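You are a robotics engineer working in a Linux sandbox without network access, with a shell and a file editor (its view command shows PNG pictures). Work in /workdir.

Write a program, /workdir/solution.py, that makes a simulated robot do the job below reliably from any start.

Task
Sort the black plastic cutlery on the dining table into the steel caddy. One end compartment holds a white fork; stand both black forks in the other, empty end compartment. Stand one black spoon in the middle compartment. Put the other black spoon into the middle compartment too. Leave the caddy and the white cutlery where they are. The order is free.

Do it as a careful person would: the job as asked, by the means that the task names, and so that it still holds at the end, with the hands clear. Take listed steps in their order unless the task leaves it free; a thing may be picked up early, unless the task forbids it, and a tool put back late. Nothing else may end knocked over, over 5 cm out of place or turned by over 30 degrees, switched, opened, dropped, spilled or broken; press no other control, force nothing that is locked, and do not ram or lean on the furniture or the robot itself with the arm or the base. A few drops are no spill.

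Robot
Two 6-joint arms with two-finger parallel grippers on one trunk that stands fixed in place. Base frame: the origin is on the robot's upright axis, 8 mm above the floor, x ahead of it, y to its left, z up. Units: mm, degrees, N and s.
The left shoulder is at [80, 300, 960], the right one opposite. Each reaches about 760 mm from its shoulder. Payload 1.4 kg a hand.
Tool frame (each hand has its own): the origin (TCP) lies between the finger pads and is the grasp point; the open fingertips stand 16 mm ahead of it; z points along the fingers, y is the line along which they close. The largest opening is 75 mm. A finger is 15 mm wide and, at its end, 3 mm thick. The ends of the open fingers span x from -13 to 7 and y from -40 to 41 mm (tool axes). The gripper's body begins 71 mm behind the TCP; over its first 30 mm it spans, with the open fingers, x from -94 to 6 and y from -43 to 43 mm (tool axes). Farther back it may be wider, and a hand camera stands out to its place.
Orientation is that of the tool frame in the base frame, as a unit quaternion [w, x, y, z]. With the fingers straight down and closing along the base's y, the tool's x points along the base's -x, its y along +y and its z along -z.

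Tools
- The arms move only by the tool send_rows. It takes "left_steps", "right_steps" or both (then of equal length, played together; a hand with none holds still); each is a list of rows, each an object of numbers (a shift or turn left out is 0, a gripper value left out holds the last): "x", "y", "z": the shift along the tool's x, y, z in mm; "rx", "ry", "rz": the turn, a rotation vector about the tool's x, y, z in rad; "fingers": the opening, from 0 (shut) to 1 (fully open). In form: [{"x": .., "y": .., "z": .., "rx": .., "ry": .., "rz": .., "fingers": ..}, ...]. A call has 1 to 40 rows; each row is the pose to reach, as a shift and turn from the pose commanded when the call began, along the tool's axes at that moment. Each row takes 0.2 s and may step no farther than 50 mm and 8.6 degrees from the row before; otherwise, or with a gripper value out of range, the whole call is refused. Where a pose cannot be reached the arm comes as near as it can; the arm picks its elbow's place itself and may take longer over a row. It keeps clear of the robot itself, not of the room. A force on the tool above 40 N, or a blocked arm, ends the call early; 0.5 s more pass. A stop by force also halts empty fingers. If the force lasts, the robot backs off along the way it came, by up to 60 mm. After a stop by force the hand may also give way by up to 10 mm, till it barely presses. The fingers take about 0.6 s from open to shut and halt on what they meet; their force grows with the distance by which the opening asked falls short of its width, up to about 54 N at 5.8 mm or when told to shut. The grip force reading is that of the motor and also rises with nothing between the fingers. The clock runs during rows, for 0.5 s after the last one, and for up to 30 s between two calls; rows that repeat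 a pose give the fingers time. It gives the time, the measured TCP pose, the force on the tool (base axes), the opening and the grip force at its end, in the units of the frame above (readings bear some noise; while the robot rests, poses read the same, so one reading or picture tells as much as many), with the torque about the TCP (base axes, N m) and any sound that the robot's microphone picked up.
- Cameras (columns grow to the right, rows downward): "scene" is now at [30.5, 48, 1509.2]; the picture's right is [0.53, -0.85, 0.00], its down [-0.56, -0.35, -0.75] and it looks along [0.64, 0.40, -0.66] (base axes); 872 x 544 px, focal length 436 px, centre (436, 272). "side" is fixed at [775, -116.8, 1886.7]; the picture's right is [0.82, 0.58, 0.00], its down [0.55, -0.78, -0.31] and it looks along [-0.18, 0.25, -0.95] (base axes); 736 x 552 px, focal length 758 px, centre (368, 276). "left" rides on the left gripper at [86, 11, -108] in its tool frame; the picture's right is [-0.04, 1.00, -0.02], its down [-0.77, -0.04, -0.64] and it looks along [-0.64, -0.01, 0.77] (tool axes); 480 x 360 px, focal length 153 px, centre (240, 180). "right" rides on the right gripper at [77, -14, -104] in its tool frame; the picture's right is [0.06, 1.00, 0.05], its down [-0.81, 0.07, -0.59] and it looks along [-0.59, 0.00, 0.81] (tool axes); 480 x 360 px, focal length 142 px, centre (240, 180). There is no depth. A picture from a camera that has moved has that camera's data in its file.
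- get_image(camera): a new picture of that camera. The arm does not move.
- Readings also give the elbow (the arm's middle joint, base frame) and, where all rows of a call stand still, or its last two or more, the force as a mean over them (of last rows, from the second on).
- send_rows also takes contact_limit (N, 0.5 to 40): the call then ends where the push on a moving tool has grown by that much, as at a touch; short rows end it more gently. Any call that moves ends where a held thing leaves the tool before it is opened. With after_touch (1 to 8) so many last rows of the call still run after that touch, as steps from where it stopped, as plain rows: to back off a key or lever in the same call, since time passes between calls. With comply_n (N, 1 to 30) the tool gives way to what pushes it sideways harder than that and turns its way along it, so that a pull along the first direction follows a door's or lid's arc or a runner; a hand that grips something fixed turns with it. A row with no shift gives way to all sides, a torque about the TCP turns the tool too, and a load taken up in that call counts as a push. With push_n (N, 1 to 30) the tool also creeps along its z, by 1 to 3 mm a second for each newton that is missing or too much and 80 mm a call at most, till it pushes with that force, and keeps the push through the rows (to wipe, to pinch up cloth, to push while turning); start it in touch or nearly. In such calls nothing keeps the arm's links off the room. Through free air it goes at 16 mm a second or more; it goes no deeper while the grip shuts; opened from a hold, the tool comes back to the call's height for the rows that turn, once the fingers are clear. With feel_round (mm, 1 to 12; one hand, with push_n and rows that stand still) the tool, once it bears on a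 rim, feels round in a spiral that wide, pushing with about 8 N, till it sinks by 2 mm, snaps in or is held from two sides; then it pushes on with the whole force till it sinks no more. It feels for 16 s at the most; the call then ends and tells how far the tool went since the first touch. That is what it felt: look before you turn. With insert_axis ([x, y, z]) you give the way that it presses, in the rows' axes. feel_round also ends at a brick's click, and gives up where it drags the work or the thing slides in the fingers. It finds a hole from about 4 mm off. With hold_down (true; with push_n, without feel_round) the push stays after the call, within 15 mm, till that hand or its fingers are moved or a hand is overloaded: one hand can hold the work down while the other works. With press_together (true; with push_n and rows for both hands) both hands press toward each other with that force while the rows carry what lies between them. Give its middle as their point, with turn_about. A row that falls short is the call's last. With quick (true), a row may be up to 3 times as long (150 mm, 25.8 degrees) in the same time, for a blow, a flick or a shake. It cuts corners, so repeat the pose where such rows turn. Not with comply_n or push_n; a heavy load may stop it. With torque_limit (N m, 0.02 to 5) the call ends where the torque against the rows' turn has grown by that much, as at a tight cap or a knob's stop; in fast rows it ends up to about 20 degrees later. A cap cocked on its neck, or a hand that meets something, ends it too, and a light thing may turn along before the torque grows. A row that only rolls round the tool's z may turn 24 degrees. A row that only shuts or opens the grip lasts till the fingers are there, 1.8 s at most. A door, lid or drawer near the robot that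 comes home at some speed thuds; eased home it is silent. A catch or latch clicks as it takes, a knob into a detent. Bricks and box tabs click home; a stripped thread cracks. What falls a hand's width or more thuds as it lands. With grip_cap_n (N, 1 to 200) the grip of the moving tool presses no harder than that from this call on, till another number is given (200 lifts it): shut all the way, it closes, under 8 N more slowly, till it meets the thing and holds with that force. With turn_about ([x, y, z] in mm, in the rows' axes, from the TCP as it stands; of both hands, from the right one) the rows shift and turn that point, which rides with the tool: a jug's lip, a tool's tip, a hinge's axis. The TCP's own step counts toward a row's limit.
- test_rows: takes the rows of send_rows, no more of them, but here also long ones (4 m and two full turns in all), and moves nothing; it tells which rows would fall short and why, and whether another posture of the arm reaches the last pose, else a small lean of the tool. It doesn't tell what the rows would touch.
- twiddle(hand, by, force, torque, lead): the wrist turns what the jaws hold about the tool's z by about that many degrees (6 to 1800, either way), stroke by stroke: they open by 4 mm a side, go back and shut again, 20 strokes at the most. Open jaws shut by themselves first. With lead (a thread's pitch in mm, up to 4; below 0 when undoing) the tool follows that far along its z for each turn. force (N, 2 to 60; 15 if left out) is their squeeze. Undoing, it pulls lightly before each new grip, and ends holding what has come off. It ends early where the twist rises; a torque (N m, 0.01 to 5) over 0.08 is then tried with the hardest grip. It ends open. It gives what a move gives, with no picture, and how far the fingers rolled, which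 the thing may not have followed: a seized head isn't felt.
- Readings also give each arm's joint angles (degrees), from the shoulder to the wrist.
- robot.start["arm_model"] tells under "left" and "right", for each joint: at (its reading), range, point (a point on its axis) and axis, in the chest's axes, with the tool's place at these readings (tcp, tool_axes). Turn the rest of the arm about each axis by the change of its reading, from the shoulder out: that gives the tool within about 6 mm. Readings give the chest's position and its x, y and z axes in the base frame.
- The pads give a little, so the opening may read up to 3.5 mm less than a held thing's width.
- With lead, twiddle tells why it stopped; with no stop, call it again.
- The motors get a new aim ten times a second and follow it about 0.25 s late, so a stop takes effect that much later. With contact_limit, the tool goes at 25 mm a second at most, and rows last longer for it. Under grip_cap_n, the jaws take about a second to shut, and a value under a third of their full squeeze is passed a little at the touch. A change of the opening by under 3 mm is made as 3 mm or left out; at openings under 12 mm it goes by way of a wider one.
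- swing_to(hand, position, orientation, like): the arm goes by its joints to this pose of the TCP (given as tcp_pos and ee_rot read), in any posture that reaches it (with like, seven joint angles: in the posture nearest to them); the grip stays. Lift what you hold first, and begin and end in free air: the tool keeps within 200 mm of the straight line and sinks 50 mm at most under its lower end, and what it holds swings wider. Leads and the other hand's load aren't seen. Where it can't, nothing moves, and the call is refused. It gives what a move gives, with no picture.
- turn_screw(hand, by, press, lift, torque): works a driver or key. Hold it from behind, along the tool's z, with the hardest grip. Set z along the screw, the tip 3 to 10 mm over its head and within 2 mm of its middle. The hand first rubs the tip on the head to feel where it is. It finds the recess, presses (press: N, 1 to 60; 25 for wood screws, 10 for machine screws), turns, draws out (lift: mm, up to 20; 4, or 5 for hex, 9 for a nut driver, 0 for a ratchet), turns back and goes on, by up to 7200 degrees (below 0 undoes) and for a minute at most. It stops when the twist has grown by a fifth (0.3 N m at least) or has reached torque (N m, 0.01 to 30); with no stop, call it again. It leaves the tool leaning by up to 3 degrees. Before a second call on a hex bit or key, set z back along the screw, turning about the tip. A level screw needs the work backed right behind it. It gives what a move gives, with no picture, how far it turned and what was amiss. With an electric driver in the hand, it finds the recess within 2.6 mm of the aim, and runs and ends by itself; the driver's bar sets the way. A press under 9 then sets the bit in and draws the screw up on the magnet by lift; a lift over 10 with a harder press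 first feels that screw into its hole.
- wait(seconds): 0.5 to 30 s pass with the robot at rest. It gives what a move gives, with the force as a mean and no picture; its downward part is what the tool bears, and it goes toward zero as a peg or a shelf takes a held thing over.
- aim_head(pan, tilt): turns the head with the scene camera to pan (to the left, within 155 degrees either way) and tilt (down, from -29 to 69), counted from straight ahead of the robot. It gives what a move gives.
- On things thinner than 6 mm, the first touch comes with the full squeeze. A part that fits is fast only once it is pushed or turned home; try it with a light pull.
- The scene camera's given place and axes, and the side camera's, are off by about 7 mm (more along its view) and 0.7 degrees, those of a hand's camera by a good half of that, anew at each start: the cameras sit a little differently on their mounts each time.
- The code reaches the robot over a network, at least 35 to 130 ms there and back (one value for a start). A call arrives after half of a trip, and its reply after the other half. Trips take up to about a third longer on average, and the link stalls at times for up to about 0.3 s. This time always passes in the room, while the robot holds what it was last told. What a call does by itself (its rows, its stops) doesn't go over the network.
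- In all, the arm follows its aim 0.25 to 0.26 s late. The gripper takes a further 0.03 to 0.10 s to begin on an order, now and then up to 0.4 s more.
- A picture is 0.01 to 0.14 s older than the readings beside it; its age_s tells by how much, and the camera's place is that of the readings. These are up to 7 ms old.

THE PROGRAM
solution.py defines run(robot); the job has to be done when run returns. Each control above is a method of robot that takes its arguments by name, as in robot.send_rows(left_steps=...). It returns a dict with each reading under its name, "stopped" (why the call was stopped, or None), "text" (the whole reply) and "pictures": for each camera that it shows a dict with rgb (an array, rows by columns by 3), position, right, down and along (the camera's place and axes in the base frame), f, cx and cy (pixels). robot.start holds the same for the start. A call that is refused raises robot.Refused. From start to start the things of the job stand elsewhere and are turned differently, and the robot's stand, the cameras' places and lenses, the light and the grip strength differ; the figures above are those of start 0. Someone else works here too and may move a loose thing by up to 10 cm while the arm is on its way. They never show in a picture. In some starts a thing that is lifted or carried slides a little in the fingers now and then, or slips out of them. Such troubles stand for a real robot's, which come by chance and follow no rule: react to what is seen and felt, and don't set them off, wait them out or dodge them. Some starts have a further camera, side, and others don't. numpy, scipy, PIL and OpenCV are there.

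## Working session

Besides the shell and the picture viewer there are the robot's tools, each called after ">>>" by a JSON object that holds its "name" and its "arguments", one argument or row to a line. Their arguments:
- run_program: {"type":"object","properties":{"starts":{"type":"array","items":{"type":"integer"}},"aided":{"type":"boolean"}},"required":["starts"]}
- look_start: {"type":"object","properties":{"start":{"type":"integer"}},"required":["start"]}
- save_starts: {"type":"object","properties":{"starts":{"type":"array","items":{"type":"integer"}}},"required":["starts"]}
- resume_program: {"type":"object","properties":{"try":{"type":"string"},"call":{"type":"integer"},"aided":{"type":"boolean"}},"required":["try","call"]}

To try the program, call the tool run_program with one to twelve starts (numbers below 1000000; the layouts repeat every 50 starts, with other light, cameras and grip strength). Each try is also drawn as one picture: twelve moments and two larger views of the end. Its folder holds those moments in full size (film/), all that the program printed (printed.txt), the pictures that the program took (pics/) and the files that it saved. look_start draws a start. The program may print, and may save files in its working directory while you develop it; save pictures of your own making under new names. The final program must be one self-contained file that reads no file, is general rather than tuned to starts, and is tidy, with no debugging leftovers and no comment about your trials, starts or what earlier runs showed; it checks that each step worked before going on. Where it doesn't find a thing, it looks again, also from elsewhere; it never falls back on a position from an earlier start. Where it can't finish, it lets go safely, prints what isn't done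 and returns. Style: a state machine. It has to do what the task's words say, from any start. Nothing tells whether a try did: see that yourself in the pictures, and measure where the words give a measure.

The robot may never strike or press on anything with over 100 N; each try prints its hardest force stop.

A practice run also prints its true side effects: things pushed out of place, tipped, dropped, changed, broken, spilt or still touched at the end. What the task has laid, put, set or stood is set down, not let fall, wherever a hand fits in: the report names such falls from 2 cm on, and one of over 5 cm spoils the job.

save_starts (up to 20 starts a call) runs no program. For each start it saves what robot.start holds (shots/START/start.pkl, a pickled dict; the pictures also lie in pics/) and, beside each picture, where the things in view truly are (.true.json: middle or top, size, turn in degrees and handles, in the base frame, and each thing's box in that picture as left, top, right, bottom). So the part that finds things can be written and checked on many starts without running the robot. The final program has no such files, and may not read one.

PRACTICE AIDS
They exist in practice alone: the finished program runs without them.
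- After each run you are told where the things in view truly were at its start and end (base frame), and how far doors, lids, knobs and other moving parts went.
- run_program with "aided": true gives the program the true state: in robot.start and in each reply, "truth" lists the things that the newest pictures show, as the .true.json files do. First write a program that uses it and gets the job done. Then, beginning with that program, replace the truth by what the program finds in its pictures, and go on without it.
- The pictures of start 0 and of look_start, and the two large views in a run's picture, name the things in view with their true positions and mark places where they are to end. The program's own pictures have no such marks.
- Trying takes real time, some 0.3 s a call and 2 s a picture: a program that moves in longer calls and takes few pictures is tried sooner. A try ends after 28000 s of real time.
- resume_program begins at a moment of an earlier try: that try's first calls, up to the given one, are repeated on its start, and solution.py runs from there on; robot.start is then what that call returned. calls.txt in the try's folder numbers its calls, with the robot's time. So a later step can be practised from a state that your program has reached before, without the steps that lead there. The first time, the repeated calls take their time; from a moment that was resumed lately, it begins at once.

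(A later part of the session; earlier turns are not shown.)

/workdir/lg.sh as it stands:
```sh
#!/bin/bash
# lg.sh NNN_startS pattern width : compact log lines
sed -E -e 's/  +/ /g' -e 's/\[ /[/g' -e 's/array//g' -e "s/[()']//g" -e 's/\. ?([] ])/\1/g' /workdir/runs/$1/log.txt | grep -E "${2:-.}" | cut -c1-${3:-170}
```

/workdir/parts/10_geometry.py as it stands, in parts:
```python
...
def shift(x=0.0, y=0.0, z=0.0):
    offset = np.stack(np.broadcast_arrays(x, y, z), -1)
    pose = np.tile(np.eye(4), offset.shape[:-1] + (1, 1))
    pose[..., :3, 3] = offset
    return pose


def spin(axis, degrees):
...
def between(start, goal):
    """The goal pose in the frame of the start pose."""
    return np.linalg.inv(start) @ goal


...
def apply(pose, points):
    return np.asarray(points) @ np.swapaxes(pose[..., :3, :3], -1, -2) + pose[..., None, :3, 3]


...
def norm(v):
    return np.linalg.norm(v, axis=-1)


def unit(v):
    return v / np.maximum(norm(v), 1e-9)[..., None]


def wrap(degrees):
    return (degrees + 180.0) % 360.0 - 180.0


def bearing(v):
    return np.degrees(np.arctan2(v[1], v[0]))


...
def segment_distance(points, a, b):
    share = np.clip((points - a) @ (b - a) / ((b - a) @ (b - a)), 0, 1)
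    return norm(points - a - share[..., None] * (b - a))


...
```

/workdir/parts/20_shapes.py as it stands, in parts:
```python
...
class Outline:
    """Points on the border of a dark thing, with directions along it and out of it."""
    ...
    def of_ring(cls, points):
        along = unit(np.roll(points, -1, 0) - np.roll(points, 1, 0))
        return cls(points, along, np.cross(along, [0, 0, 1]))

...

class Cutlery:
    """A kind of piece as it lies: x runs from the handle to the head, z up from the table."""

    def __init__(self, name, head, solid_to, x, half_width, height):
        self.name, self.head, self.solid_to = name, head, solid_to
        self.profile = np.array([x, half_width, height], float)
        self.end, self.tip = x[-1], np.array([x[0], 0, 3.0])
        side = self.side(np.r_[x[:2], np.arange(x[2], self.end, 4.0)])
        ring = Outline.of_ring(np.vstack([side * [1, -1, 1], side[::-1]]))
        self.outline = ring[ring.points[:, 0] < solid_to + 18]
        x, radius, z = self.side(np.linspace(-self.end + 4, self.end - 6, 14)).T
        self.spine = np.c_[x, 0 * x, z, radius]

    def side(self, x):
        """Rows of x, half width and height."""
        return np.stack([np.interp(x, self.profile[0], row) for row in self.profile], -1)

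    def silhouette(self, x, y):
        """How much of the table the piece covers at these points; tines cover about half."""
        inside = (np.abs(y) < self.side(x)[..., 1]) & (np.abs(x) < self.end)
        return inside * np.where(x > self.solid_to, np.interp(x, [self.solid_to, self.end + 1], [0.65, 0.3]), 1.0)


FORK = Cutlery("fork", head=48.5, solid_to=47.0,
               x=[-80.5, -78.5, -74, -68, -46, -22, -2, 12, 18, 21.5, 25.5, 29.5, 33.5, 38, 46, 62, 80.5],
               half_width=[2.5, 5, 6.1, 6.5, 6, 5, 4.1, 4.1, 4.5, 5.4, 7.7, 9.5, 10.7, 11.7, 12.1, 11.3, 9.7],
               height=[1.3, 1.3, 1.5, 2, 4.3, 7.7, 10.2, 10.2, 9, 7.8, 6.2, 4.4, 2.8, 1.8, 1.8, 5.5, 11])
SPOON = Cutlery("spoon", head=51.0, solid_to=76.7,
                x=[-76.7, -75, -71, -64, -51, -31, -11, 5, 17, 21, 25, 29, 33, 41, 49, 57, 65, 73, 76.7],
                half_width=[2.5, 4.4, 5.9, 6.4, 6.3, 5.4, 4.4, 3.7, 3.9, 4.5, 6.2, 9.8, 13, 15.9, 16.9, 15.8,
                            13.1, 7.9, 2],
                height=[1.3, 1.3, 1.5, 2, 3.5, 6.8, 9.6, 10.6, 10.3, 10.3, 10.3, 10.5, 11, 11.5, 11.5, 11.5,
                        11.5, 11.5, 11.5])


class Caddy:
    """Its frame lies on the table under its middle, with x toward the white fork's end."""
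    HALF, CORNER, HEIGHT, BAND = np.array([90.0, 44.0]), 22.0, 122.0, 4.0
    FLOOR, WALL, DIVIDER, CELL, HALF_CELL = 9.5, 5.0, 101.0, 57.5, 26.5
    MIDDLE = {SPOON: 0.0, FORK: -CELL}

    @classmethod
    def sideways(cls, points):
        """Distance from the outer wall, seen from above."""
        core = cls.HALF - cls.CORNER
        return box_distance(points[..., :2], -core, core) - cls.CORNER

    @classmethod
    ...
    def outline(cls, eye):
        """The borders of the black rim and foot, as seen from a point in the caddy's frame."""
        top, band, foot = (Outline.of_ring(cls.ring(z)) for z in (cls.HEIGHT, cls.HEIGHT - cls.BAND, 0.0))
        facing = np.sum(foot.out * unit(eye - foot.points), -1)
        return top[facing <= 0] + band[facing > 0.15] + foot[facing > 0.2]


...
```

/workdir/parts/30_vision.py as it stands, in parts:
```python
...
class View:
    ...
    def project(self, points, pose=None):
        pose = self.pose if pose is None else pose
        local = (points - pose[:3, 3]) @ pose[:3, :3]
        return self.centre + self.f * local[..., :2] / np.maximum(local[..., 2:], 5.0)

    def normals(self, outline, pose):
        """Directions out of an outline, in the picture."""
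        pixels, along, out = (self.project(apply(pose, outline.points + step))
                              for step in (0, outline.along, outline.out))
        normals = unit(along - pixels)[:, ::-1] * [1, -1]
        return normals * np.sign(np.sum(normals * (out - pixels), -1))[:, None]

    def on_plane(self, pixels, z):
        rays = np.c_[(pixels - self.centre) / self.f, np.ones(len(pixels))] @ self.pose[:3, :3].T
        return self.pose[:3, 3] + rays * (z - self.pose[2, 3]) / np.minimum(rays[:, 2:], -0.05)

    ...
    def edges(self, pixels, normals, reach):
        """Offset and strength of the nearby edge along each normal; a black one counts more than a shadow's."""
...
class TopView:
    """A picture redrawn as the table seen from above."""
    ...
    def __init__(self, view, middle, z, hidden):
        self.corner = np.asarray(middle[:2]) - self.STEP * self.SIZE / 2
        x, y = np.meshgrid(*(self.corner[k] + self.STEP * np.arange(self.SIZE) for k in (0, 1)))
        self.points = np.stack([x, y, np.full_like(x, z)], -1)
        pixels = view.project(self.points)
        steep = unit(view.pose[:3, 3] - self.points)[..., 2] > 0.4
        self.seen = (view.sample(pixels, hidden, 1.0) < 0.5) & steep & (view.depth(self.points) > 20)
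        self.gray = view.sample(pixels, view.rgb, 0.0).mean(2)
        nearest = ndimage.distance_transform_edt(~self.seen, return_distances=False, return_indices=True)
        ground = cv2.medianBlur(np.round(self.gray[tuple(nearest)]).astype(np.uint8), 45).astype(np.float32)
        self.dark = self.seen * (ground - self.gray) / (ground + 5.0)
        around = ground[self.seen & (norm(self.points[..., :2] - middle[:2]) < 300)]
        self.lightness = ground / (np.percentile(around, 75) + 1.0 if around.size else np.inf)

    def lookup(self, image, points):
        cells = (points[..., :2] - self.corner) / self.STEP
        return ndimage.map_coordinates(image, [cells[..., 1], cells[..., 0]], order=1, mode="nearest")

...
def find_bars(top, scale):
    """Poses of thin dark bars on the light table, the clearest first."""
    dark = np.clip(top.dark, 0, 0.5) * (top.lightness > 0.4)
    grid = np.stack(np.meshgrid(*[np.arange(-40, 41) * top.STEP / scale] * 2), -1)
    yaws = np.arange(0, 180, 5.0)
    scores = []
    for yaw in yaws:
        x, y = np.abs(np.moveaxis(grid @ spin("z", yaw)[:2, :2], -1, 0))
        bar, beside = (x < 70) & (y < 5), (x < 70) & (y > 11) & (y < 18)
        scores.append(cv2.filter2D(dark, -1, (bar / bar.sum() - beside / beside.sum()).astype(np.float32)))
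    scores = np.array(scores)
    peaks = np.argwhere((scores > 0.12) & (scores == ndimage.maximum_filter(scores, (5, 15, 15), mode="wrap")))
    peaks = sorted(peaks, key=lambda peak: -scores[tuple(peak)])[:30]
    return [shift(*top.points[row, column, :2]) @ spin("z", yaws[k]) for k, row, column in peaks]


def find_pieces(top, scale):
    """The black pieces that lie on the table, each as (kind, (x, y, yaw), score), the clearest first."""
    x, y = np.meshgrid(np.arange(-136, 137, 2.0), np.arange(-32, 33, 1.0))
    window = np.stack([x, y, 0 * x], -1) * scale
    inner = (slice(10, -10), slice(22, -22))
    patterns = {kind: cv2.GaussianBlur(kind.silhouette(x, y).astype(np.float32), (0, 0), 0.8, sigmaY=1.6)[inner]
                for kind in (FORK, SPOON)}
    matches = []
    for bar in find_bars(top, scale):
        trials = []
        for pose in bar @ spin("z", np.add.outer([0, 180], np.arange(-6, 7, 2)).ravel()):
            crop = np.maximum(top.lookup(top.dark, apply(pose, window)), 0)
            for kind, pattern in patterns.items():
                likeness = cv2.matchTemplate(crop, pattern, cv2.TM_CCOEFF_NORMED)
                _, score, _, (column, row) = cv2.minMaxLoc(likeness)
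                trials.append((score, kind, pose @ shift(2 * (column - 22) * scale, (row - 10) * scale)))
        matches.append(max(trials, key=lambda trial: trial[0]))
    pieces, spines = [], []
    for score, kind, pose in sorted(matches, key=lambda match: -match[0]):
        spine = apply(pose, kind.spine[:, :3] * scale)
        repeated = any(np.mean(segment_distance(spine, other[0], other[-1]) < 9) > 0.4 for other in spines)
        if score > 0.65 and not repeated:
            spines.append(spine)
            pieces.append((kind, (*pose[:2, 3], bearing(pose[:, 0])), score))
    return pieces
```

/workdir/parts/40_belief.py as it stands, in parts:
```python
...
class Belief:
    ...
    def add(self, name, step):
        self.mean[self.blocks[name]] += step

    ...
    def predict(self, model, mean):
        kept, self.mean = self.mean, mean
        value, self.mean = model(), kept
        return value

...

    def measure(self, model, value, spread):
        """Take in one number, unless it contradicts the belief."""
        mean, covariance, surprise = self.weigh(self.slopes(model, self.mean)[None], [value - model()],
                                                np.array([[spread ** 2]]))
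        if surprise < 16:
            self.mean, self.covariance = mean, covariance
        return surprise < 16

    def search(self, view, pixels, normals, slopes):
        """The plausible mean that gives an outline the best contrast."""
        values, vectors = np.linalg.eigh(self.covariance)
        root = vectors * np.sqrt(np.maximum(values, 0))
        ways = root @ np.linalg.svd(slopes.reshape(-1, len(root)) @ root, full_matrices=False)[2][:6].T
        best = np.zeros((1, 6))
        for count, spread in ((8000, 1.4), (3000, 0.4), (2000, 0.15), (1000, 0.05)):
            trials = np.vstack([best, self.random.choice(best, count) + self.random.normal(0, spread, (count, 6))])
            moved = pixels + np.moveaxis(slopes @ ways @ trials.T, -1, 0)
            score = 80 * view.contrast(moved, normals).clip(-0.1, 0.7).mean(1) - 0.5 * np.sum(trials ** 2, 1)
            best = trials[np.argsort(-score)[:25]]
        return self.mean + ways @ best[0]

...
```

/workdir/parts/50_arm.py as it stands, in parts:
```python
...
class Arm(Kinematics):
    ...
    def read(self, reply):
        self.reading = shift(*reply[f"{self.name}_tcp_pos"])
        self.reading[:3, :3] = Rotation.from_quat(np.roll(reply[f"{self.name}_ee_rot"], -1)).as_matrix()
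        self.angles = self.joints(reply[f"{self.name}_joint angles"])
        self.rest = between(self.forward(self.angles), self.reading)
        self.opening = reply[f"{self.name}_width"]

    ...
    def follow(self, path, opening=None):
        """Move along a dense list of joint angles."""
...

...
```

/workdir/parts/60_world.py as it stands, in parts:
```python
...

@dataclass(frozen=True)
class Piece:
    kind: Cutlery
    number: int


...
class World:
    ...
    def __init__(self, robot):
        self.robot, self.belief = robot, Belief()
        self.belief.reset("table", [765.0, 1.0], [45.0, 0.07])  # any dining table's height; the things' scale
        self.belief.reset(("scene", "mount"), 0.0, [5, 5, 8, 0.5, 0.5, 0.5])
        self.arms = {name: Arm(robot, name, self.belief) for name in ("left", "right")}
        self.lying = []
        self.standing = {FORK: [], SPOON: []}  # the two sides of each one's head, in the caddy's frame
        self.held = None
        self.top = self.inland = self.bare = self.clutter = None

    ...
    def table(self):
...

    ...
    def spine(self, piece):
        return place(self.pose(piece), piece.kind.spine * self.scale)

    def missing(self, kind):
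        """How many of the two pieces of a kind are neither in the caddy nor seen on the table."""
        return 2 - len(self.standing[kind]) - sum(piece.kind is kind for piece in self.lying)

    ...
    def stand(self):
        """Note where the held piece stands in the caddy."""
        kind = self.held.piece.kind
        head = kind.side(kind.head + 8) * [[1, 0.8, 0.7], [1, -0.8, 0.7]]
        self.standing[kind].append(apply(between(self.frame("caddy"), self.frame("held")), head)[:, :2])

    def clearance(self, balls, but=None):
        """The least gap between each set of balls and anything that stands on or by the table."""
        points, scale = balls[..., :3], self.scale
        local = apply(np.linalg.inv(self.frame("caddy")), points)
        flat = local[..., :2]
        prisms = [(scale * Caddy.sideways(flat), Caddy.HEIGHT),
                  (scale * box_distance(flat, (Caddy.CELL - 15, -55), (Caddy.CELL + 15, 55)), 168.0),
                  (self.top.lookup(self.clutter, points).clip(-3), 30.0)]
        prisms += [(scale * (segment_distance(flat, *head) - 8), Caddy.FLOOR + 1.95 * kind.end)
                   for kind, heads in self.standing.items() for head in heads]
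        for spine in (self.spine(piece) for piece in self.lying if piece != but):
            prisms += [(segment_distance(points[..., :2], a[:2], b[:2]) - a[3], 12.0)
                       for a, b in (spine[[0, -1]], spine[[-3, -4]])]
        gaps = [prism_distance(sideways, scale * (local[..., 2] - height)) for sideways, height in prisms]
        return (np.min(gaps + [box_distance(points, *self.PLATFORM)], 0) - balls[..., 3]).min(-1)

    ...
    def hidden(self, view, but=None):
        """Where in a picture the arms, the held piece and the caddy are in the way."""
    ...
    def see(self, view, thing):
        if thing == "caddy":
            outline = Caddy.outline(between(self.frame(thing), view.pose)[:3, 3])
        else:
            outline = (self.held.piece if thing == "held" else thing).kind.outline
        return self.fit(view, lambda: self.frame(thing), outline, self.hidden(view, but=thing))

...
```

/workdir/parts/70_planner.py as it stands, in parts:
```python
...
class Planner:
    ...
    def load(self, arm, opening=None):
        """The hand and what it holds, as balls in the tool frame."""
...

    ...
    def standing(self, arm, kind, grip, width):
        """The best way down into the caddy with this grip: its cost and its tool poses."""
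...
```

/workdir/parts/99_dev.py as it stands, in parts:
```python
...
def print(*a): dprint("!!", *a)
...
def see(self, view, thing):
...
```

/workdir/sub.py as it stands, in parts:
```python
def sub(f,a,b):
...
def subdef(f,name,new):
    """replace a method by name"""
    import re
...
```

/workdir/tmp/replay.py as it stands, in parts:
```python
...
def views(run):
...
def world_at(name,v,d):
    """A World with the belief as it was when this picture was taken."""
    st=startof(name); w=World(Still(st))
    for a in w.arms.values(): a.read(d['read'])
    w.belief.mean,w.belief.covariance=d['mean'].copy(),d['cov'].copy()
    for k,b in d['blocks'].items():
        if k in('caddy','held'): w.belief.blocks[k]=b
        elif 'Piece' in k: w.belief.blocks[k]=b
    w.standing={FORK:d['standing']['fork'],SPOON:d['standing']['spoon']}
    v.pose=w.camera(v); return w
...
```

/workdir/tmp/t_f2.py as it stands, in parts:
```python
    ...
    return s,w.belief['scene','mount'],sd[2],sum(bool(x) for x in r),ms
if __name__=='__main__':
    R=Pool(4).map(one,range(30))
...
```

```bash
cd /workdir && bash lg.sh 021_start20 . 200 | awk '/lay_down t=310/{p=1} p' | grep -v -E 'out of sight|fingers|FAIL' | head -120
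```

```text
== lay_down t=310.4
 212 l n17 tool [568.8 187.3 98.1] lag [0 0 0] 0.0 w 0.0 tip [-212.6 92.1 81.9] {stopped: stopped in row 17 left hand: the held thing left the tool; the commanded pose is now the measured one, heard: 
!! lay_down: stopped in row 17 left hand: the held thing left the tool; the commanded pose is now the measured one
== recover t=315.1
 213 l n2 tool [568.8 187.4 98.1] lag [0 0.1 0] 0.0 w 19.1 tip [-212.7 92.2 81.9] 
== retire t=316.4
 214 l n1 tool [566.3 188.4 96.4] lag [-2.5 1 -7.6] 0.7 w 19.1 
 215 l n3 tool [568.1 187.9 118.1] lag [-1 0.9 -11] 0.9 w 19.1 
 216 l n3 tool [570.9 187.3 162.8] lag [1.3 1.1 -11.3] 0.9 w 19.1 
 217 l n21 tool [345.8 301.5 722] lag [6.4 2.4 -5.3] 1.2 w 19.1 
== survey t=324.4
 218 scene caddy: ok n71 0.96 sur 0 [806.3 128.1 345.8] z 804.5 s 1.075
 218 scene spoon0: ok n78 0.82 sur 3 [566.3 187 -86.2] z 804.5 s 1.075 ERR [-5.7 4 2] -4.2 -175.0
 218 scene fork0: ok n74 0.61 sur 0 [835.5 -97.4 -103.8] z 804.5 s 1.075 ERR [59.5 -208.4 -87] 72.2 -95.0
 220 scene fork0: ok n74 0.61 sur 0 [836 -96.4 -105.3] z 804.5 s 1.075 ERR [60 -207.4 -87] 70.7 -95.0
 222 scene fork0: ok n74 0.64 sur 0 [838.1 -99.4 -104.1] z 804.5 s 1.075 ERR [62.1 -210.4 -87.1] 71.9 -95.0
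 226 scene fork0: ok n74 0.66 sur 0 [837.5 -103.6 -104.9] z 804.5 s 1.075 ERR [61.5 -214.6 -87.1] 71.1 -95.0
 228 scene fork0: ok n74 0.69 sur 0 [839.3 -100.4 -104.5] z 804.5 s 1.075 ERR [63.3 -211.4 -87.1] 71.5 -95.0
 229 l n19 tool [592.5 336.5 208.8] lag [-0.8 1.7 3.4] 0.9 w 19.1 
 230 left caddy: ok n34 0.94 sur 3 [806.4 128.3 345.9] z 803.8 s 1.075 ERR [2.4 -1.7 -1.6] -0.1 0.0
 231 l n6 tool [574.5 171.5 200.7] lag [0.2 -0.3 -5.3] 0.6 w 19.1 
 232 left caddy: ok n24 1.00 sur 0 [806.4 128.3 345.9] z 803.8 s 1.075 ERR [2.4 -1.7 -1.7] -0.1 0.0
 233 l n20 tool [340.8 300.3 727.5] lag [1.2 1.7 -0.9] 0.7 w 19.1 
 234 r n23 tool [492.3 87.5 200.7] lag [-7.1 -3 -3.4] 0.8 w 75.0 
 235 right caddy: ok n66 1.00 sur 2 [807.1 129.2 345.9] z 803.1 s 1.075 ERR [3.1 -0.8 -2.3] -0.1 0.0
 236 r n10 tool [568.6 -149.8 196.9] lag [-4.6 5.5 -11.6] 1.4 w 75.0 
 237 right caddy: ok n72 0.97 sur 4 [806.2 126.7 345.8] z 803.5 s 1.075 ERR [2.2 -3.3 -1.9] -0.2 0.0
 237 right fork0: ok n74 0.73 sur 0 [839.9 -110.4 -103.6] z 803.5 s 1.075 ERR [-1.1 35.6 -1.1] 165.4 0.0
 table 803.5 1.075 caddy [806.1 126.8 345.8] [spoon, [566.2, 185.1, -86.3]] [f, 0.73, False]
 IN [f, [-90., 26., 98], 98, 1, s, [-25., -23., 95], 95, 1, s, [-26., 27., 95], 93, 3]
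== choose t=380.8
 cost 43.6 left spoon [566.2 185.1 -86.3] pad [54.8 0 13] z [-7 24.1 -96.8] x -1 spot None q [-25.5 65.2 42.2 62.7 -10.1 62.9] cpu 0.6
== approach t=380.8
 238 r n21 tool [340.5 -296.8 725] lag [3.4 3.5 -2.8] 1.3 w 75.0 
 239 l n23 tool [567.3 130.9 134.3] lag [-0.4 -0.8 3.4] 0.9 w 66.5 
 240 left spoon0: ok n78 0.82 sur 8 [568.5 185.7 -84.6] z 803.0 s 1.076 ERR [-3.5 2.7 0.5] -2.6 -175.0
 241 l n3 tool [570.8 129.9 68.7] lag [0 -2 3] 0.5 w 53.9 
 242 left spoon0: ok n73 0.77 sur 2 [569.7 185.5 -83.9] z 802.6 s 1.076 ERR [-2.3 2.5 0.1] -1.9 -175.0
 243 l n2 tool [573.7 130.9 41.9] lag [0.9 -3.9 6] 0.9 w 53.9 
 244 left spoon0: ok n72 0.76 sur 1 [570.2 185.3 -83.4] z 802.6 s 1.076 ERR [-1.8 2.3 0.1] -1.4 -175.0
== grasp t=398.1
 245 l n1 tool [572.7 134.5 34] lag [-0.6 -1.5 1.6] 0.7 w 53.9 
 246 l n1 tool [574.5 133.1 27.9] lag [-0.5 -0.5 -0.9] 0.7 w 53.9 
 247 l n1 tool [574.9 132.9 26.6] lag [0 0.3 1.3] 0.5 w 53.9 
 248 l n1 tool [575.5 131.8 24.6] lag [1.2 -0.1 2.8] 0.6 w 53.7 
 249 l n1 tool [575.5 131.9 24.4] lag [2.3 -0.3 6.1] 1.0 w 53.7 
 250 l n1 tool [575.6 131.9 24.4] lag [3.6 -0.6 9.5] 1.3 w 53.9 
 251 l n2 tool [573.5 132 20.3] lag [1.4 -0.4 6] 0.8 w 25.8 
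 252 l n2 tool [573.2 132 20.2] lag [1.2 -0.4 5.9] 0.7 w 25.3 
== lift t=407.7
 253 l n1 tool [572.5 131.3 24.7] lag [-0.7 -0.7 -1.5] 0.2 w 25.3 tip [-274.5 75.3 5.2] 
 254 l n3 tool [560.4 137.6 45.4] lag [-1.6 1.7 -6.2] 0.6 w 25.3 tip [-287.8 78.5 26.3] 
 255 l n3 tool [562.1 136.1 89.8] lag [-0.2 0.6 -7.1] 0.8 w 25.3 tip [-284.2 77.2 66.1] 
 256 left held: ok n52 0.79 sur 7 [-1 -1.3 -2.8 -4.9 -2.4 2.5] ERR [0.1 -0.2 0.5] -0.3 -164.5
== carry t=410.9
 257 l n10 tool [627.2 90.3 187.9] lag [-0.8 -1 -11.9] 1.2 w 25.3 tip [-220 -46.3 67.6] 
 258 left caddy: ok n31 0.97 sur 1 [807.1 126 345.8] z 802.7 s 1.076 ERR [3.1 -4 -2.7] -0.2 0.0
 258 left held: ok n51 0.86 sur 1 [0.2 -1.5 -3.2 -7 -2.4 2.3] ERR [-0.7 1.2 -0.3] -1.9 -66.0
 259 l n13 tool [754 115.7 317.9] lag [-2.3 4.4 7.2] 0.5 w 25.3 tip [-6.5 -15.9 187.7] 
 cost 48.8 seat [-1.9 -5.2] head 7 q [-17.2 52.4 47.8 -14.6 -9.7 1.2] [-17.3 63 55.9 -23.5 -10.3 0.7]
== aim t=417.7
 260 scene caddy: ok n58 1.00 sur 0 [807.1 126 345.7] z 802.7 s 1.076 ERR [3.1 -4 -2.7] -0.3 0.0
 261 left held: ok n52 0.83 sur 0 [0.6 -1.6 -3 -8.1 -1.2 2.2] ERR [-0.3 -3.3 -4.4] 8.2 23.9
 262 l n5 tool [740.4 99.9 298.4] lag [-0.6 4.5 3.8] 0.4 w 24.1 tip [1.6 -16.7 177.3] 
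 263 l n2 tool [744.2 99.2 273] lag [-0.9 4.1 6.4] 0.6 w 24.1 tip [-4.2 -16.5 147.5] 
 cost 48.9 seat [-0.1 -5.6] head 26 q [-24.5 55.9 54.8 -39.3 -34.1 10.7] [-22.5 72 38.9 -16.1 -34.2 -0.9]
== lower t=421.4
 264 l n5 tool [752.7 98.5 238.7] lag [-1.8 2.1 7.8] 0.7 w 24.1 tip [-5 -19.1 109.3] 
 265 l n5 tool [755.5 100 207] lag [-2.6 -0.9 10.1] 0.7 w 24.1 tip [-11.8 -20.7 74.5] 
 266 l n5 tool [761.1 104.3 177.3] lag [-0.5 -1.9 12.6] 1.8 w 23.8 tip [-13.1 -17.9 43.2] 
 267 l n3 tool [765.8 105.6 174] lag [0 0 0] 0.0 w 1.9 tip [-10.5 -16.3 39.6] {stopped: stopped in row 3 left hand: the held thing left the tool; the commanded pose is now the measured one, stopped in
!! lower: stopped in row 3 left hand: the held thing left the tool; the commanded pose is now the measured one
== recover t=427.5
 268 l n1 tool [762.7 103.4 175.6] lag [2.8 -0.8 0.6] 1.3 w 1.9 tip [-10.9 -18.7 41.6] 
 269 l n3 tool [756.7 101.7 189] lag [1.6 -0.2 -15] 1.2 w 1.9 tip [-16.6 -17.9 55.4] 
 270 l n5 tool [753.4 100.6 238.2] lag [1.8 2.3 -14.1] 1.3 w 1.9 tip [-5.2 -16.3 108.7] 
 271 l n4 tool [745.5 96.7 271.3] lag [3 1.4 -13.2] 1.5 w 1.9 tip [-3.4 -19.5 145.3] 
 272 l n4 tool [736.1 97.5 303.7] lag [3.7 1.8 -11.3] 1.3 w 1.9 tip [-3.1 -19.1 182.3] 
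== carry t=434.4
 273 l n14 tool [625.5 88 203.6] lag [-2.5 -3.7 3.6] 0.5 w 1.9 tip [-221.3 -48.8 81.9] 
 274 left caddy: ok n27 0.96 sur 1 [807 126 345.7] z 802.6 s 1.076 ERR [3 -4 -2.8] -0.3 0.0
== recover t=437.9
== carry t=437.9
 275 l n9 tool [624.7 159.3 202.9] lag [0 0 0] 0.0 w 0.0 tip [-257.1 -11.5 86.1] {stopped: stopped in row 5 left hand: the held thing left the tool; the commanded pose is now the measured one, stopped
!! carry: stopped in row 5 left hand: the held thing left the tool; the commanded pose is now the measured one
== recover t=440.4
 276 l n2 tool [624.8 159.4 202.9] lag [0.1 0.1 0] 0.0 w 45.4 tip [-257 -11.4 86.1] 
== retire t=441.8
 277 l n1 tool [623.7 159 207.1] lag [-1.1 -0.4 -1.8] 0.1 w 45.4 
 278 l n3 tool [623.9 159.3 236.9] lag [-0.9 0.4 3.1] 0.5 w 45.4 
 279 l n3 tool [625.9 158.6 274.5] lag [0.9 0.6 -4.5] 0.2 w 45.4 
 280 l n19 tool [339.5 296.8 730.6] lag [-0.8 -0.6 0.6] 0.3 w 45.4 
== survey t=449.5
 281 scene caddy: ok n70 0.97 sur 0 [807 126 345.7] z 802.6 s 1.076
 281 scene spoon0: ok n66 0.95 sur 1 [674.6 119.1 -59.6] z 802.6 s 1.076 ERR [-1.4 -4.9 -0.9] -7.6 -179.0
 281 scene fork0: ok n74 0.72 sur 0 [836 -102.6 -104.8] z 802.6 s 1.076 ERR [17 -237.6 -77.9] -130.8 -115.0
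 285 scene fork0: ok n74 0.69 sur 0 [838 -103.6 -105.3] z 802.6 s 1.076 ERR [19 -238.6 -78] -131.3 -115.0
 287 scene fork0: ok n74 0.61 sur 1 [832.8 -105.5 -106.5] z 802.6 s 1.076 ERR [13.8 -240.5 -78] -132.5 -115.0
 289 scene fork0: ok n74 0.68 sur 0 [838.9 -103.6 -104] z 802.6 s 1.076 ERR [19.9 -238.6 -78] -130.0 -115.0
 291 scene fork0: ok n74 0.69 sur 0 [839.4 -102.5 -105.5] z 802.6 s 1.076 ERR [20.4 -237.5 -78] -131.5 -115.0
 292 l n20 tool [592.6 332.9 211.7] lag [-1.7 -0.5 6.3] 1.0 w 45.4 
 293 left caddy: ok n36 1.00 sur 4 [807 126.6 345.8] z 802.5 s 1.076 ERR [3 -3.4 -2.9] -0.2 0.0
 294 l n6 tool [575.6 170.6 203.6] lag [0.7 0.8 -2.5] 0.2 w 45.4 
 295 left caddy: ok n23 1.00 sur 0 [807 126.6 345.8] z 802.5 s 1.076 ERR [3 -3.4 -2.9] -0.2 0.0
 296 l n20 tool [341 298.1 728.2] lag [1.1 0.9 -2.1] 0.9 w 45.4 
 297 r n23 tool [493.2 93.5 206.4] lag [-6.6 4 2.4] 0.8 w 75.0 
 298 right caddy: ok n65 0.98 sur 0 [806.8 126.2 345.8] z 802.4 s 1.076 ERR [2.8 -3.8 -3] -0.2 0.0
 299 r n10 tool [565.8 -146.3 193.4] lag [-6.3 11.4 -15] 2.3 w 75.0 
 300 right caddy: ok n72 0.96 sur 0 [806.6 126 345.8] z 802.5 s 1.076 ERR [2.6 -4 -2.9] -0.2 0.0
 300 right fork0: ok n74 0.65 sur 0 [842.2 -105.3 -103] z 802.5 s 1.076 ERR [1.2 40.7 -2.1] 166.0 0.0
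 300 right spoon1: ok n78 0.62 sur 4 [782 -165 96.3] z 802.6 s 1.076 ERR [-12 18 -1.9] 2.3 0.0
 table 802.6 1.076 caddy [806.8 125.5 345.7] [spoon, [674.3, 118.2, -59.6]] [f, 0.72, False, s, 0.66, False]
 IN [f, [9., 12., 84], 115, -14, f, [-91., 26., 98], 98, 1, s, [-27., 23., 95], 93, 2]
== choose t=504.9
 cost 61.4 left spoon [674.3 118.2 -59.6] pad [5.4 0 13.3] z [57.4 25.3 -77.9] x -1 spot [545., 332], -90 q [-16 69.2 39 35.1 12.3 46.8] cpu 0.8
== approach t=504.9
 301 r n21 tool [346.6 -295.3 721.5] lag [8.7 5.7 -6.9] 2.1 w 75.0 
 302 l n24 tool [646.6 129.9 134.7] lag [0.4 4 6.2] 1.1 w 40.5 
!! approach: the spoon is not where it was
== recover t=519.5
```

```bash
cd /workdir && python3 - <<'E'
import glob,re
for f in sorted(glob.glob('runs/0*_start*/log.txt')):
    L=open(f).read().split('\n'); t0=None; n=0; out=[]
    for i,l in enumerate(L):
        m=re.match(r'== (\w+) t=([\d.]+)',l)
        if m:
            st,t=m[1],float(m[2])
            if st=='lift': t0=t; n+=1
        if l.startswith('!!') and 'left the tool' in l:
            t1=float(re.search(r't=([\d.]+)',L[i+1])[1]); z=re.search(r'tool \[(.*?)\]',L[i-1])[1].split()[2]
            out.append(f"lift#{n} {st} dt={t1-(t0 or 0):.1f} z={z}")
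    if n: print(f.split('/')[1],n,out)
E
python3 - <<'E'
import cv2,numpy as np
a=cv2.imread('/workdir/runs/021_start20/fit/218_scene.jpg'); b=cv2.imread('/workdir/runs/021_start20/fit/242_left.jpg'); c=cv2.imread('/workdir/runs/021_start20/fit/303_left.jpg')
print(a.shape)
cv2.imwrite('/workdir/tmp/m.png',np.vstack([cv2.resize(a[350:750,600:1300],None,fx=1.6,fy=1.6)[:,:1120],np.hstack([b[150:600,200:760],c[150:600,200:760]])]))
E
```

```text
009_start6 5 []
010_start4 1 []
010_start7 2 []
013_start0 10 ['lift#7 lift dt=2.7 z=71.5', 'lift#8 carry dt=5.6 z=148.']
013_start13 10 []
013_start4 5 []
013_start7 5 []
014_start1 6 []
014_start16 9 []
014_start20 7 []
014_start24 7 ['lift#3 lift dt=0.6 z=22.8']
014_start26 6 []
014_start3 8 []
015_start0 9 ['lift#7 lift dt=1.9 z=23.6']
015_start2 6 []
015_start20 10 ['lift#8 carry dt=6.3 z=137.2']
015_start3 7 []
015_start5 11 ['lift#5 lift dt=4.0 z=86.8', 'lift#8 grasp dt=48.9 z=19.9']
015_start8 9 ['lift#1 lift dt=3.3 z=87.9']
021_start11 5 []
021_start12 4 []
021_start14 6 []
021_start20 7 ['lift#6 lay_down dt=7.9 z=98.1', 'lift#7 lower dt=19.8 z=174.', 'lift#7 carry dt=32.7 z=202.9']
021_start5 8 []
021_start8 7 []
021_start9 6 []
(1088, 1744, 3)
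```

View /workdir/tmp/m.png

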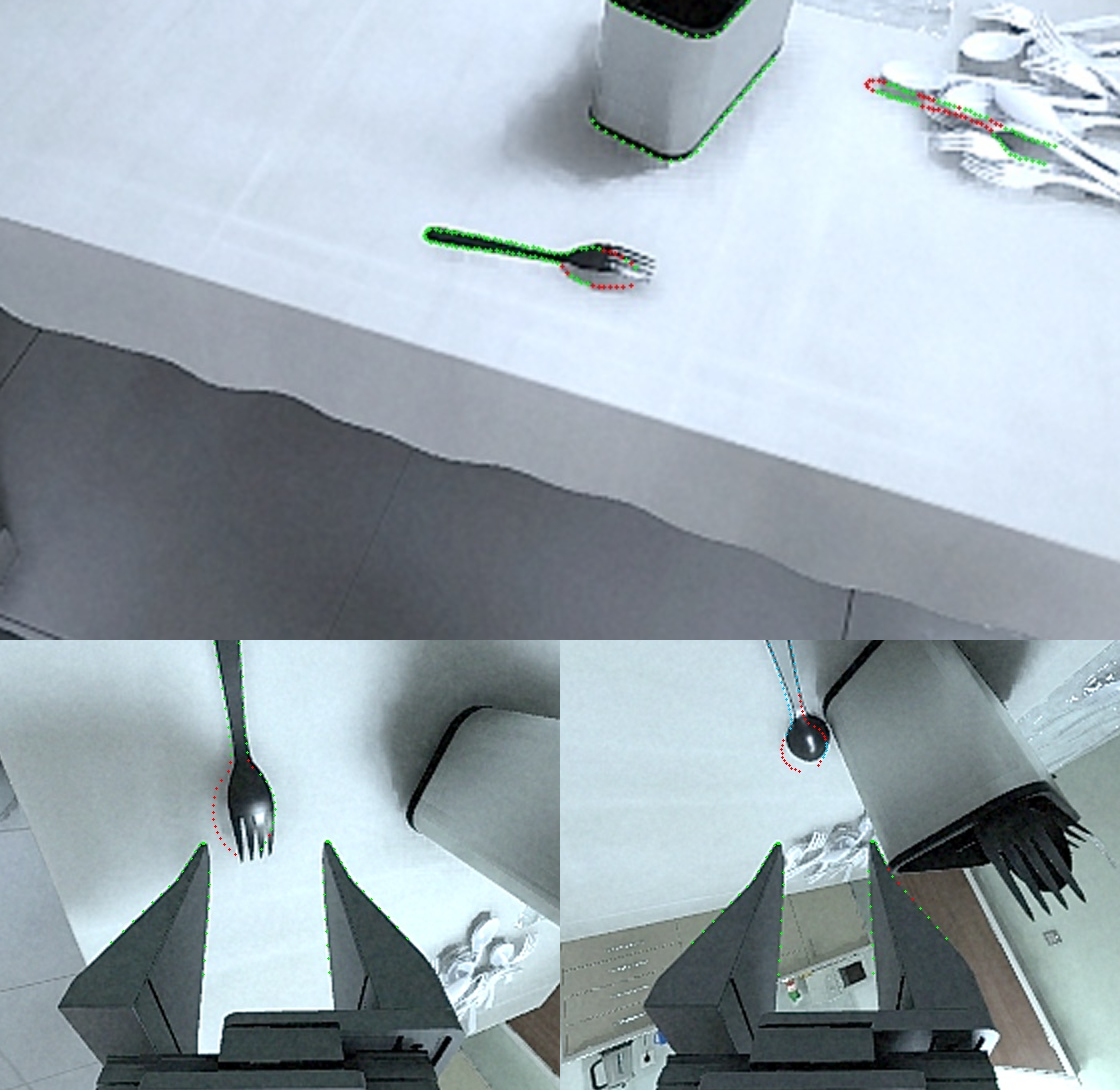

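```bash
cd /workdir && mkdir -p old && cp -r parts old/parts_021 && python3 - <<'E'
from sub import *
import re
# ---- shapes
s=open(H).read()
a=s.index('class Cutlery:'); b=s.index('FORK = Cutlery')
s=s[:a]+'''class Cutlery:
    """The shape of a piece as it lies: x runs from the handle to the head, z up from the table."""
    MID_HEIGHT = 6.0

    def __init__(self, kind, head, solid_to, x, half_width, height):
        self.kind, self.head, self.solid_to = kind, head, solid_to
        self.profile = np.array([x, half_width, height], float)
        self.end, self.tip = x[-1], np.array([x[0], 0, height[0] + 1.7])
        side = self.side(np.r_[x[:2], np.arange(x[2], self.end, 4.0)])
        ring = Outline.of_ring(np.vstack([side * [1, -1, 1], side[::-1]]))
        self.outline = ring[ring.points[:, 0] < solid_to + 18]
        x, radius, z = self.side(np.linspace(-self.end + 4, self.end - 6, 14)).T
        self.spine = np.c_[x, 0 * x, z, radius]

    def face_down(self, top, slope):
        x, half_width, height = self.profile
        return Cutlery(self.kind, self.head, self.solid_to, x, half_width, top + slope * x - height)

    def side(self, x):
        """Rows of x, half width and height."""
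        return np.stack([np.interp(x, self.profile[0], row) for row in self.profile], -1)

    def silhouette(self, points, eye):
        """How much the piece covers these points at its mid height, seen from the eye; tines cover about half."""
        above = self.side(points[..., 0])[..., 2:] - self.MID_HEIGHT
        x, y, _ = np.moveaxis(points + (eye - points) * above / eye[2], -1, 0)
        inside = (np.abs(y) < self.side(x)[..., 1]) & (np.abs(x) < self.end)
        return inside * np.where(x > self.solid_to, np.interp(x, [self.solid_to, self.end + 1], [0.65, 0.3]), 1.0)


'''+s[b:]
s=s.replace('''                        11.5, 11.5, 11.5])
''','''                        11.5, 11.5, 11.5])
SHAPES = FORK, SPOON, FORK.face_down(11.0, 0.09), SPOON.face_down(12.0, 0.005)
''')
s=s.replace('MIDDLE = {SPOON: 0.0, FORK: -CELL}','MIDDLE = {"spoon": 0.0, "fork": -CELL}')
s=s.replace('band[facing > 0.15] + foot[facing > 0.2]','band[facing > 0] + foot[facing > 0.15]')
open(H,'w').write(s)

# ---- vision
sub(V,"        self.corner = np.asarray(middle[:2]) - self.STEP * self.SIZE / 2\n","        self.eye, self.corner = view.pose[:3, 3], np.asarray(middle[:2]) - self.STEP * self.SIZE / 2\n")
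sub(V,"steep = unit(view.pose[:3, 3] - self.points)","steep = unit(self.eye - self.points)")
sub(V,'shift(*top.points[row, column, :2])','shift(*top.points[row, column])')
s=open(V).read(); a=s.index('def find_pieces')
s=s[:a]+'''def match_bar(top, bar, scale):
    """The shape and pose near a bar that look most like what lies there, as (score, shape, pose)."""
    window = np.stack(np.meshgrid(np.arange(-136, 137, 2.0), np.arange(-32, 33, 1.0), 0.0), -1)[:, :, 0]
    trials = []
    for facing in bar @ spin("z", np.array([0, 180])):
        eye = between(facing, shift(*top.eye))[:3, 3] / scale
        patterns = [cv2.GaussianBlur(shape.silhouette(window[10:-10, 22:-22], eye), (0, 0), 0.8, sigmaY=1.6)
                    for shape in SHAPES]
        for pose in facing @ spin("z", np.arange(-8, 9, 2)):
            crop = np.maximum(top.lookup(top.dark, apply(pose, window * scale)), 0)
            for shape, pattern in zip(SHAPES, patterns):
                likeness = cv2.matchTemplate(crop, pattern.astype(np.float32), cv2.TM_CCOEFF_NORMED)
                _, score, _, (column, row) = cv2.minMaxLoc(likeness)
                trials.append((score, shape, pose @ shift(2 * (column - 22) * scale, (row - 10) * scale)))
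    match_bar.all = [max(t[0] for t in trials if t[1] is s) for s in SHAPES]  # DEV
    return max(trials, key=lambda trial: trial[0])


def find_pieces(top, scale):
    """The black pieces that lie on the table, each as (shape, pose, score), the clearest first."""
    matches = [match_bar(top, bar, scale) for bar in find_bars(top, scale)]
    pieces, spines = [], []
    for score, shape, pose in sorted(matches, key=lambda match: -match[0]):
        spine = apply(pose, shape.spine[:, :3] * [scale, scale, 0])
        repeated = any(np.mean(segment_distance(spine, other[0], other[-1]) < 9) > 0.4 for other in spines)
        if score > 0.55 and not repeated:
            spines.append(spine)
            pieces.append((shape, pose, score))
    return pieces


'''
open(V,'w').write(s)

# ---- belief
subdef(B,'weigh','''
    def weigh(self, prior, slopes, error, noise):
        """The mean and covariance after a measurement, and how surprising it is."""
        weight = np.linalg.inv(slopes @ prior @ slopes.T + noise)
        gain = prior @ slopes.T @ weight
        step, rest = gain @ error, np.eye(len(self.mean)) - gain @ slopes
        return self.mean + step, rest @ prior @ rest.T + gain @ noise @ gain.T, step @ slopes.T @ weight @ error
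''')
subdef(B,'measure','''
    def measure(self, model, value, spread):
        """Take in one number, unless it contradicts the belief."""
        mean, covariance, surprise = self.weigh(self.covariance, self.slopes(model, self.mean)[None],
                                                [value - model()], np.array([[spread ** 2]]))
        if surprise < 16:
            self.mean, self.covariance = mean, covariance
''')
sub(B,"def search(self, view, pixels, normals, slopes):","def search(self, prior, view, pixels, normals, slopes):")
sub(B,"np.linalg.eigh(self.covariance)","np.linalg.eigh(prior)")
subdef(B,'fit','''
    def match(self, prior, view, model, normals):
        """The share of an outline that lies on edges of the picture, with the mean and covariance that follow."""
        mean = self.search(prior, view, model(), normals, self.slopes(model, self.mean))
        slopes = np.einsum("ni,nid->nd", normals, self.slopes(model, mean))
        shared = 0.3 ** 2 * normals @ normals.T + 0.4 ** 2  # errors that all edges of a picture have in common
        for reach in (4, 3, 2, 2):
            offsets, strengths = view.edges(self.predict(model, mean), normals, reach)
            trust = np.clip(strengths / 0.2, 1e-3, 1) ** 2 / (1 + (offsets / (0.4 * reach)) ** 2) ** 2
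            mean, covariance, surprise = self.weigh(prior, slopes, offsets + slopes @ (mean - self.mean),
                                                    shared + np.diag(0.8 ** 2 / trust))
        share = np.mean((strengths > 0.1) & (np.abs(offsets) < 1.4))
        self.last = (len(normals), share, surprise, offsets, strengths, self.predict(model, mean))  # DEV
        return share * (surprise < 30), mean, covariance

    def fit(self, view, model, normals):
        """Take in an outline, whose pixels the model gives; returns the share of it that was found, or 0."""
        share, mean, covariance = self.match(self.covariance, view, model, normals)
        if share < 0.8:  # perhaps the belief is too sure of what this picture can tell
            first = self.last  # DEV
            bolder = self.match(4 * self.covariance - 3 * covariance, view, model, normals)
            self.last = (-self.last[0], *self.last[1:]) if bolder[0] > max(0.8, share + 0.15) else first  # DEV
            if bolder[0] > max(0.8, share + 0.15):
                share, mean, covariance = bolder
        if share < 0.6:
            return 0.0
        self.mean, self.covariance = mean, covariance
        return share
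''')
E
cat > tmp/t_id.py <<'E'
"""template scores and darkness of true and false candidates in logged survey views"""
import sys; sys.path[:0]=['.','tmp']
from replay import *
from multiprocessing import Pool
def one(name):
    out=[]; surv=set(); st=None
    for l in open(f'runs/{name}/log.txt'):
        if l.startswith('=='): st=l.split()[1]
        m=re.match(r'\s+(\d+) (scene|left|right) ',l)
        if m and st=='survey': surv.add(int(m[1]))
    for n,v,d in views(name):
        if n not in surv or n<4 or n>330: continue
        w=world_at(name,v,d); w.see(v,'caddy')
        top=TopView(v,w.belief['caddy'],w.table+6,w.hidden(v))
        T=[t for t in d['truth'] if 'plastic' in t['name'] and t['centre'][2]<w.table+20]
        for shape,pose,score in find_pieces(top,w.scale):
            match_bar(top,pose,w.scale); al=match_bar.all
            t=min(T,key=lambda t:norm(pose[:2,3]-t['centre'][:2]),default=None)
            F=shift(z=-6)@pose; sp=apply(F,shape.spine[:,:3]*w.scale); sp=v.on_plane(v.project(sp),w.table+6)
            dk=top.lookup(top.dark,sp)
            ok=t is not None and norm(pose[:2,3]-t['centre'][:2])<18 and abs(wrap(bearing(pose[:,0])-t['yaw']))<12
            true=(('spoon' in t['name'])+2*(t['tilt']>90)) if ok else -1
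            out.append((name,n,v.name,true,SHAPES.index(shape),score,np.median(dk),al,pose[:2,3]))
    return out
if __name__=='__main__':
    names=[os.path.basename(p) for p in sorted(glob.glob('runs/015_*')+glob.glob('runs/021_*')) if 'start10' not in p]
    R=sum(Pool(2).map(one,names),[]); pickle.dump(R,open('tmp/id.pkl','wb'))
E
python3 - <<'E'
from sub import *
import re
s=open(W).read()
s=s.replace('''@dataclass(frozen=True)
class Piece:
    kind: Cutlery
    number: int
''','''@dataclass(eq=False)
class Piece:
    shape: Cutlery = None
''')
s=s.replace("        self.lying = []\n        self.standing = {FORK: [], SPOON: []}","        self.pieces, self.lying = [Piece() for _ in range(4)], []\n        self.standing = {\"fork\": [], \"spoon\": []}")
s=s.replace('piece.kind.spine','piece.shape.spine').replace('thing).kind.outline','thing).shape.outline').replace('piece.kind is kind','piece.shape.kind == kind')
s=s.replace('''        kind = self.held.piece.kind
        head = kind.side(kind.head + 8) * [[1, 0.8, 0.7], [1, -0.8, 0.7]]
        self.standing[kind].append(''','''        shape = self.held.piece.shape
        head = shape.side(shape.head + 8) * [[1, 0.8, 0], [1, -0.8, 0]] + [0, 0, shape.MID_HEIGHT]
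        self.standing[shape.kind].append(''')
s=s.replace('''        prisms += [(scale * (segment_distance(flat, *head) - 8), Caddy.FLOOR + 1.95 * kind.end)
                   for kind, heads in self.standing.items() for head in heads]''','''        prisms += [(scale * (segment_distance(flat, *head) - 8), Caddy.FLOOR + 1.95 * shape.end)
                   for shape in (FORK, SPOON) for head in self.standing[shape.kind]]''')
open(W,'w').write(s)
sub('tmp/replay.py',"w.standing={FORK:d['standing']['fork'],SPOON:d['standing']['spoon']}","w.standing={k:[h for h in v_ if np.shape(h)==(2,2)] for k,v_ in d['standing'].items()}")
E
time python3 tmp/t_id.py 2>&1 | tail -5
```

```text
real	6m35.108s
user	11m38.665s
sys	0m16.172s
```

```bash
cd /workdir && python3 - <<'E'
import pickle,numpy as np,collections
np.set_printoptions(precision=2,suppress=True,linewidth=200)
R=pickle.load(open('tmp/id.pkl','rb')); print(len(R))
for cam in ('scene','hand'):
  for t in (-1,0,1,2,3):
    X=[r for r in R if r[3]==t and (r[2]=='scene')==(cam=='scene')]
    if X: print(cam,t,len(X),collections.Counter(r[4] for r in X),'score',np.percentile([r[5] for r in X],[0,2,50,98,100]),'dark',np.percentile([r[6] for r in X],[0,2,50,90,98,100]))
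print('false, dark'); 
for r in sorted((r for r in R if r[3]==-1),key=lambda r:-r[6])[:25]: print(r[:5],np.array(r[5:7]),r[8])
print('wrong shape')
for r in [r for r in R if r[3]>=0 and r[3]!=r[4]][:40]: print(r[:5],np.array(r[5:7]),np.array(r[7]))
E
```

```text
1674
scene -1 1388 Counter({1: 704, 2: 336, 3: 237, 0: 111}) score [0.55 0.55 0.62 0.78 0.8 ] dark [-0.02  0.02  0.35  0.61  0.78  0.91]
scene 0 151 Counter({0: 138, 2: 13}) score [0.78 0.79 0.91 0.96 0.96] dark [0.37 0.44 0.69 0.78 0.85 0.86]
scene 1 45 Counter({1: 41, 3: 4}) score [0.84 0.85 0.91 0.94 0.95] dark [0.53 0.72 0.85 0.88 0.89 0.89]
scene 2 6 Counter({3: 6}) score [0.9  0.9  0.91 0.91 0.91] dark [0.86 0.87 0.87 0.88 0.88 0.88]
scene 3 14 Counter({3: 14}) score [0.86 0.86 0.87 0.95 0.96] dark [0.79 0.79 0.82 0.86 0.88 0.88]
hand -1 60 Counter({1: 33, 3: 11, 0: 10, 2: 6}) score [0.55 0.56 0.63 0.73 0.73] dark [0.   0.   0.25 0.45 0.77 0.81]
hand 2 2 Counter({2: 2}) score [0.9 0.9 0.9 0.9 0.9] dark [0.84 0.84 0.85 0.86 0.86 0.86]
hand 3 8 Counter({3: 8}) score [0.66 0.67 0.82 0.89 0.89] dark [0.16 0.18 0.76 0.79 0.79 0.79]
false, dark
('015_start0', 197, 'scene', -1, 1) [0.58 0.91] [ 714.26 -317.69]
('015_start0', 254, 'scene', -1, 1) [0.58 0.91] [ 714.31 -316.44]
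('015_start0', 48, 'scene', -1, 1) [0.58 0.9 ] [ 714.77 -317.59]
('015_start0', 289, 'scene', -1, 1) [0.58 0.9 ] [ 716.37 -316.22]
('015_start0', 232, 'scene', -1, 1) [0.58 0.9 ] [ 713.45 -317.42]
('015_start0', 80, 'scene', -1, 1) [0.58 0.9 ] [ 715.43 -316.53]
('015_start0', 158, 'scene', -1, 1) [0.58 0.9 ] [ 715.39 -319.13]
('015_start0', 121, 'scene', -1, 1) [0.58 0.89] [ 715.97 -316.44]
('021_start14', 239, 'scene', -1, 3) [0.61 0.86] [ 553.51 -345.6 ]
('021_start14', 83, 'scene', -1, 3) [0.61 0.83] [ 554.36 -346.71]
('021_start14', 197, 'scene', -1, 1) [0.6  0.82] [ 621.94 -332.87]
('021_start14', 157, 'scene', -1, 1) [0.6  0.82] [ 621.91 -334.22]
('021_start14', 157, 'scene', -1, 3) [0.61 0.82] [ 554.36 -347.83]
('021_start14', 43, 'scene', -1, 1) [0.61 0.82] [ 621.37 -332.76]
('021_start14', 118, 'scene', -1, 1) [0.61 0.82] [ 622.36 -334.85]
('015_start2', 113, 'scene', -1, 2) [0.65 0.81] [1194.21 -192.79]
('021_start20', 235, 'right', -1, 0) [0.73 0.81] [438.99 231.73]
('015_start2', 196, 'scene', -1, 2) [0.65 0.8 ] [1194.1  -201.27]
('015_start2', 162, 'scene', -1, 2) [0.64 0.8 ] [1193.36 -196.95]
('015_start2', 45, 'scene', -1, 2) [0.65 0.79] [1183.15 -192.43]
('021_start12', 128, 'scene', -1, 3) [0.68 0.79] [ 990.94 -362.51]
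('021_start9', 82, 'scene', -1, 0) [0.71 0.79] [ 987.29 -448.77]
('021_start11', 57, 'scene', -1, 0) [0.7  0.78] [ 946.33 -438.56]
('021_start14', 157, 'scene', -1, 1) [0.7  0.78] [1011.52 -221.63]
('021_start14', 239, 'scene', -1, 1) [0.7  0.78] [1008.67 -221.43]
wrong shape
('015_start0', 80, 'scene', 1, 3) [0.88 0.85] [0.77 0.87 0.75 0.87]
('015_start2', 45, 'scene', 1, 3) [0.85 0.81] [0.72 0.84 0.69 0.85]
('015_start2', 72, 'scene', 0, 2) [0.83 0.7 ] [0.83 0.77 0.83 0.8 ]
('015_start5', 188, 'scene', 0, 2) [0.89 0.48] [0.88 0.82 0.89 0.8 ]
('015_start5', 220, 'scene', 0, 2) [0.89 0.45] [0.88 0.83 0.88 0.8 ]
('015_start5', 239, 'scene', 0, 2) [0.89 0.45] [0.88 0.83 0.88 0.8 ]
('015_start5', 274, 'scene', 0, 2) [0.89 0.44] [0.88 0.83 0.89 0.8 ]
('015_start5', 294, 'scene', 0, 2) [0.89 0.45] [0.88 0.83 0.89 0.8 ]
('021_start11', 16, 'scene', 0, 2) [0.94 0.56] [0.94 0.86 0.94 0.85]
('021_start11', 57, 'scene', 0, 2) [0.94 0.57] [0.94 0.86 0.94 0.85]
('021_start11', 97, 'scene', 0, 2) [0.94 0.57] [0.94 0.86 0.94 0.85]
('021_start11', 141, 'scene', 0, 2) [0.94 0.58] [0.94 0.86 0.94 0.85]
('021_start12', 46, 'scene', 0, 2) [0.89 0.65] [0.88 0.82 0.89 0.81]
('021_start12', 86, 'scene', 0, 2) [0.89 0.63] [0.88 0.82 0.89 0.81]
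('021_start12', 128, 'scene', 0, 2) [0.89 0.66] [0.87 0.82 0.89 0.81]
('021_start14', 83, 'scene', 1, 3) [0.94 0.81] [0.84 0.94 0.84 0.94]
('021_start20', 218, 'scene', 2, 3) [0.91 0.88] [0.76 0.85 0.89 0.91]
('021_start20', 220, 'scene', 2, 3) [0.91 0.87] [0.76 0.84 0.9  0.91]
('021_start20', 222, 'scene', 2, 3) [0.9  0.87] [0.77 0.86 0.88 0.91]
('021_start20', 224, 'scene', 2, 3) [0.91 0.87] [0.78 0.87 0.88 0.91]
('021_start20', 226, 'scene', 2, 3) [0.91 0.86] [0.75 0.85 0.89 0.91]
('021_start20', 228, 'scene', 2, 3) [0.91 0.88] [0.76 0.85 0.89 0.91]
('021_start8', 16, 'scene', 1, 3) [0.91 0.77] [0.81 0.91 0.77 0.91]
```

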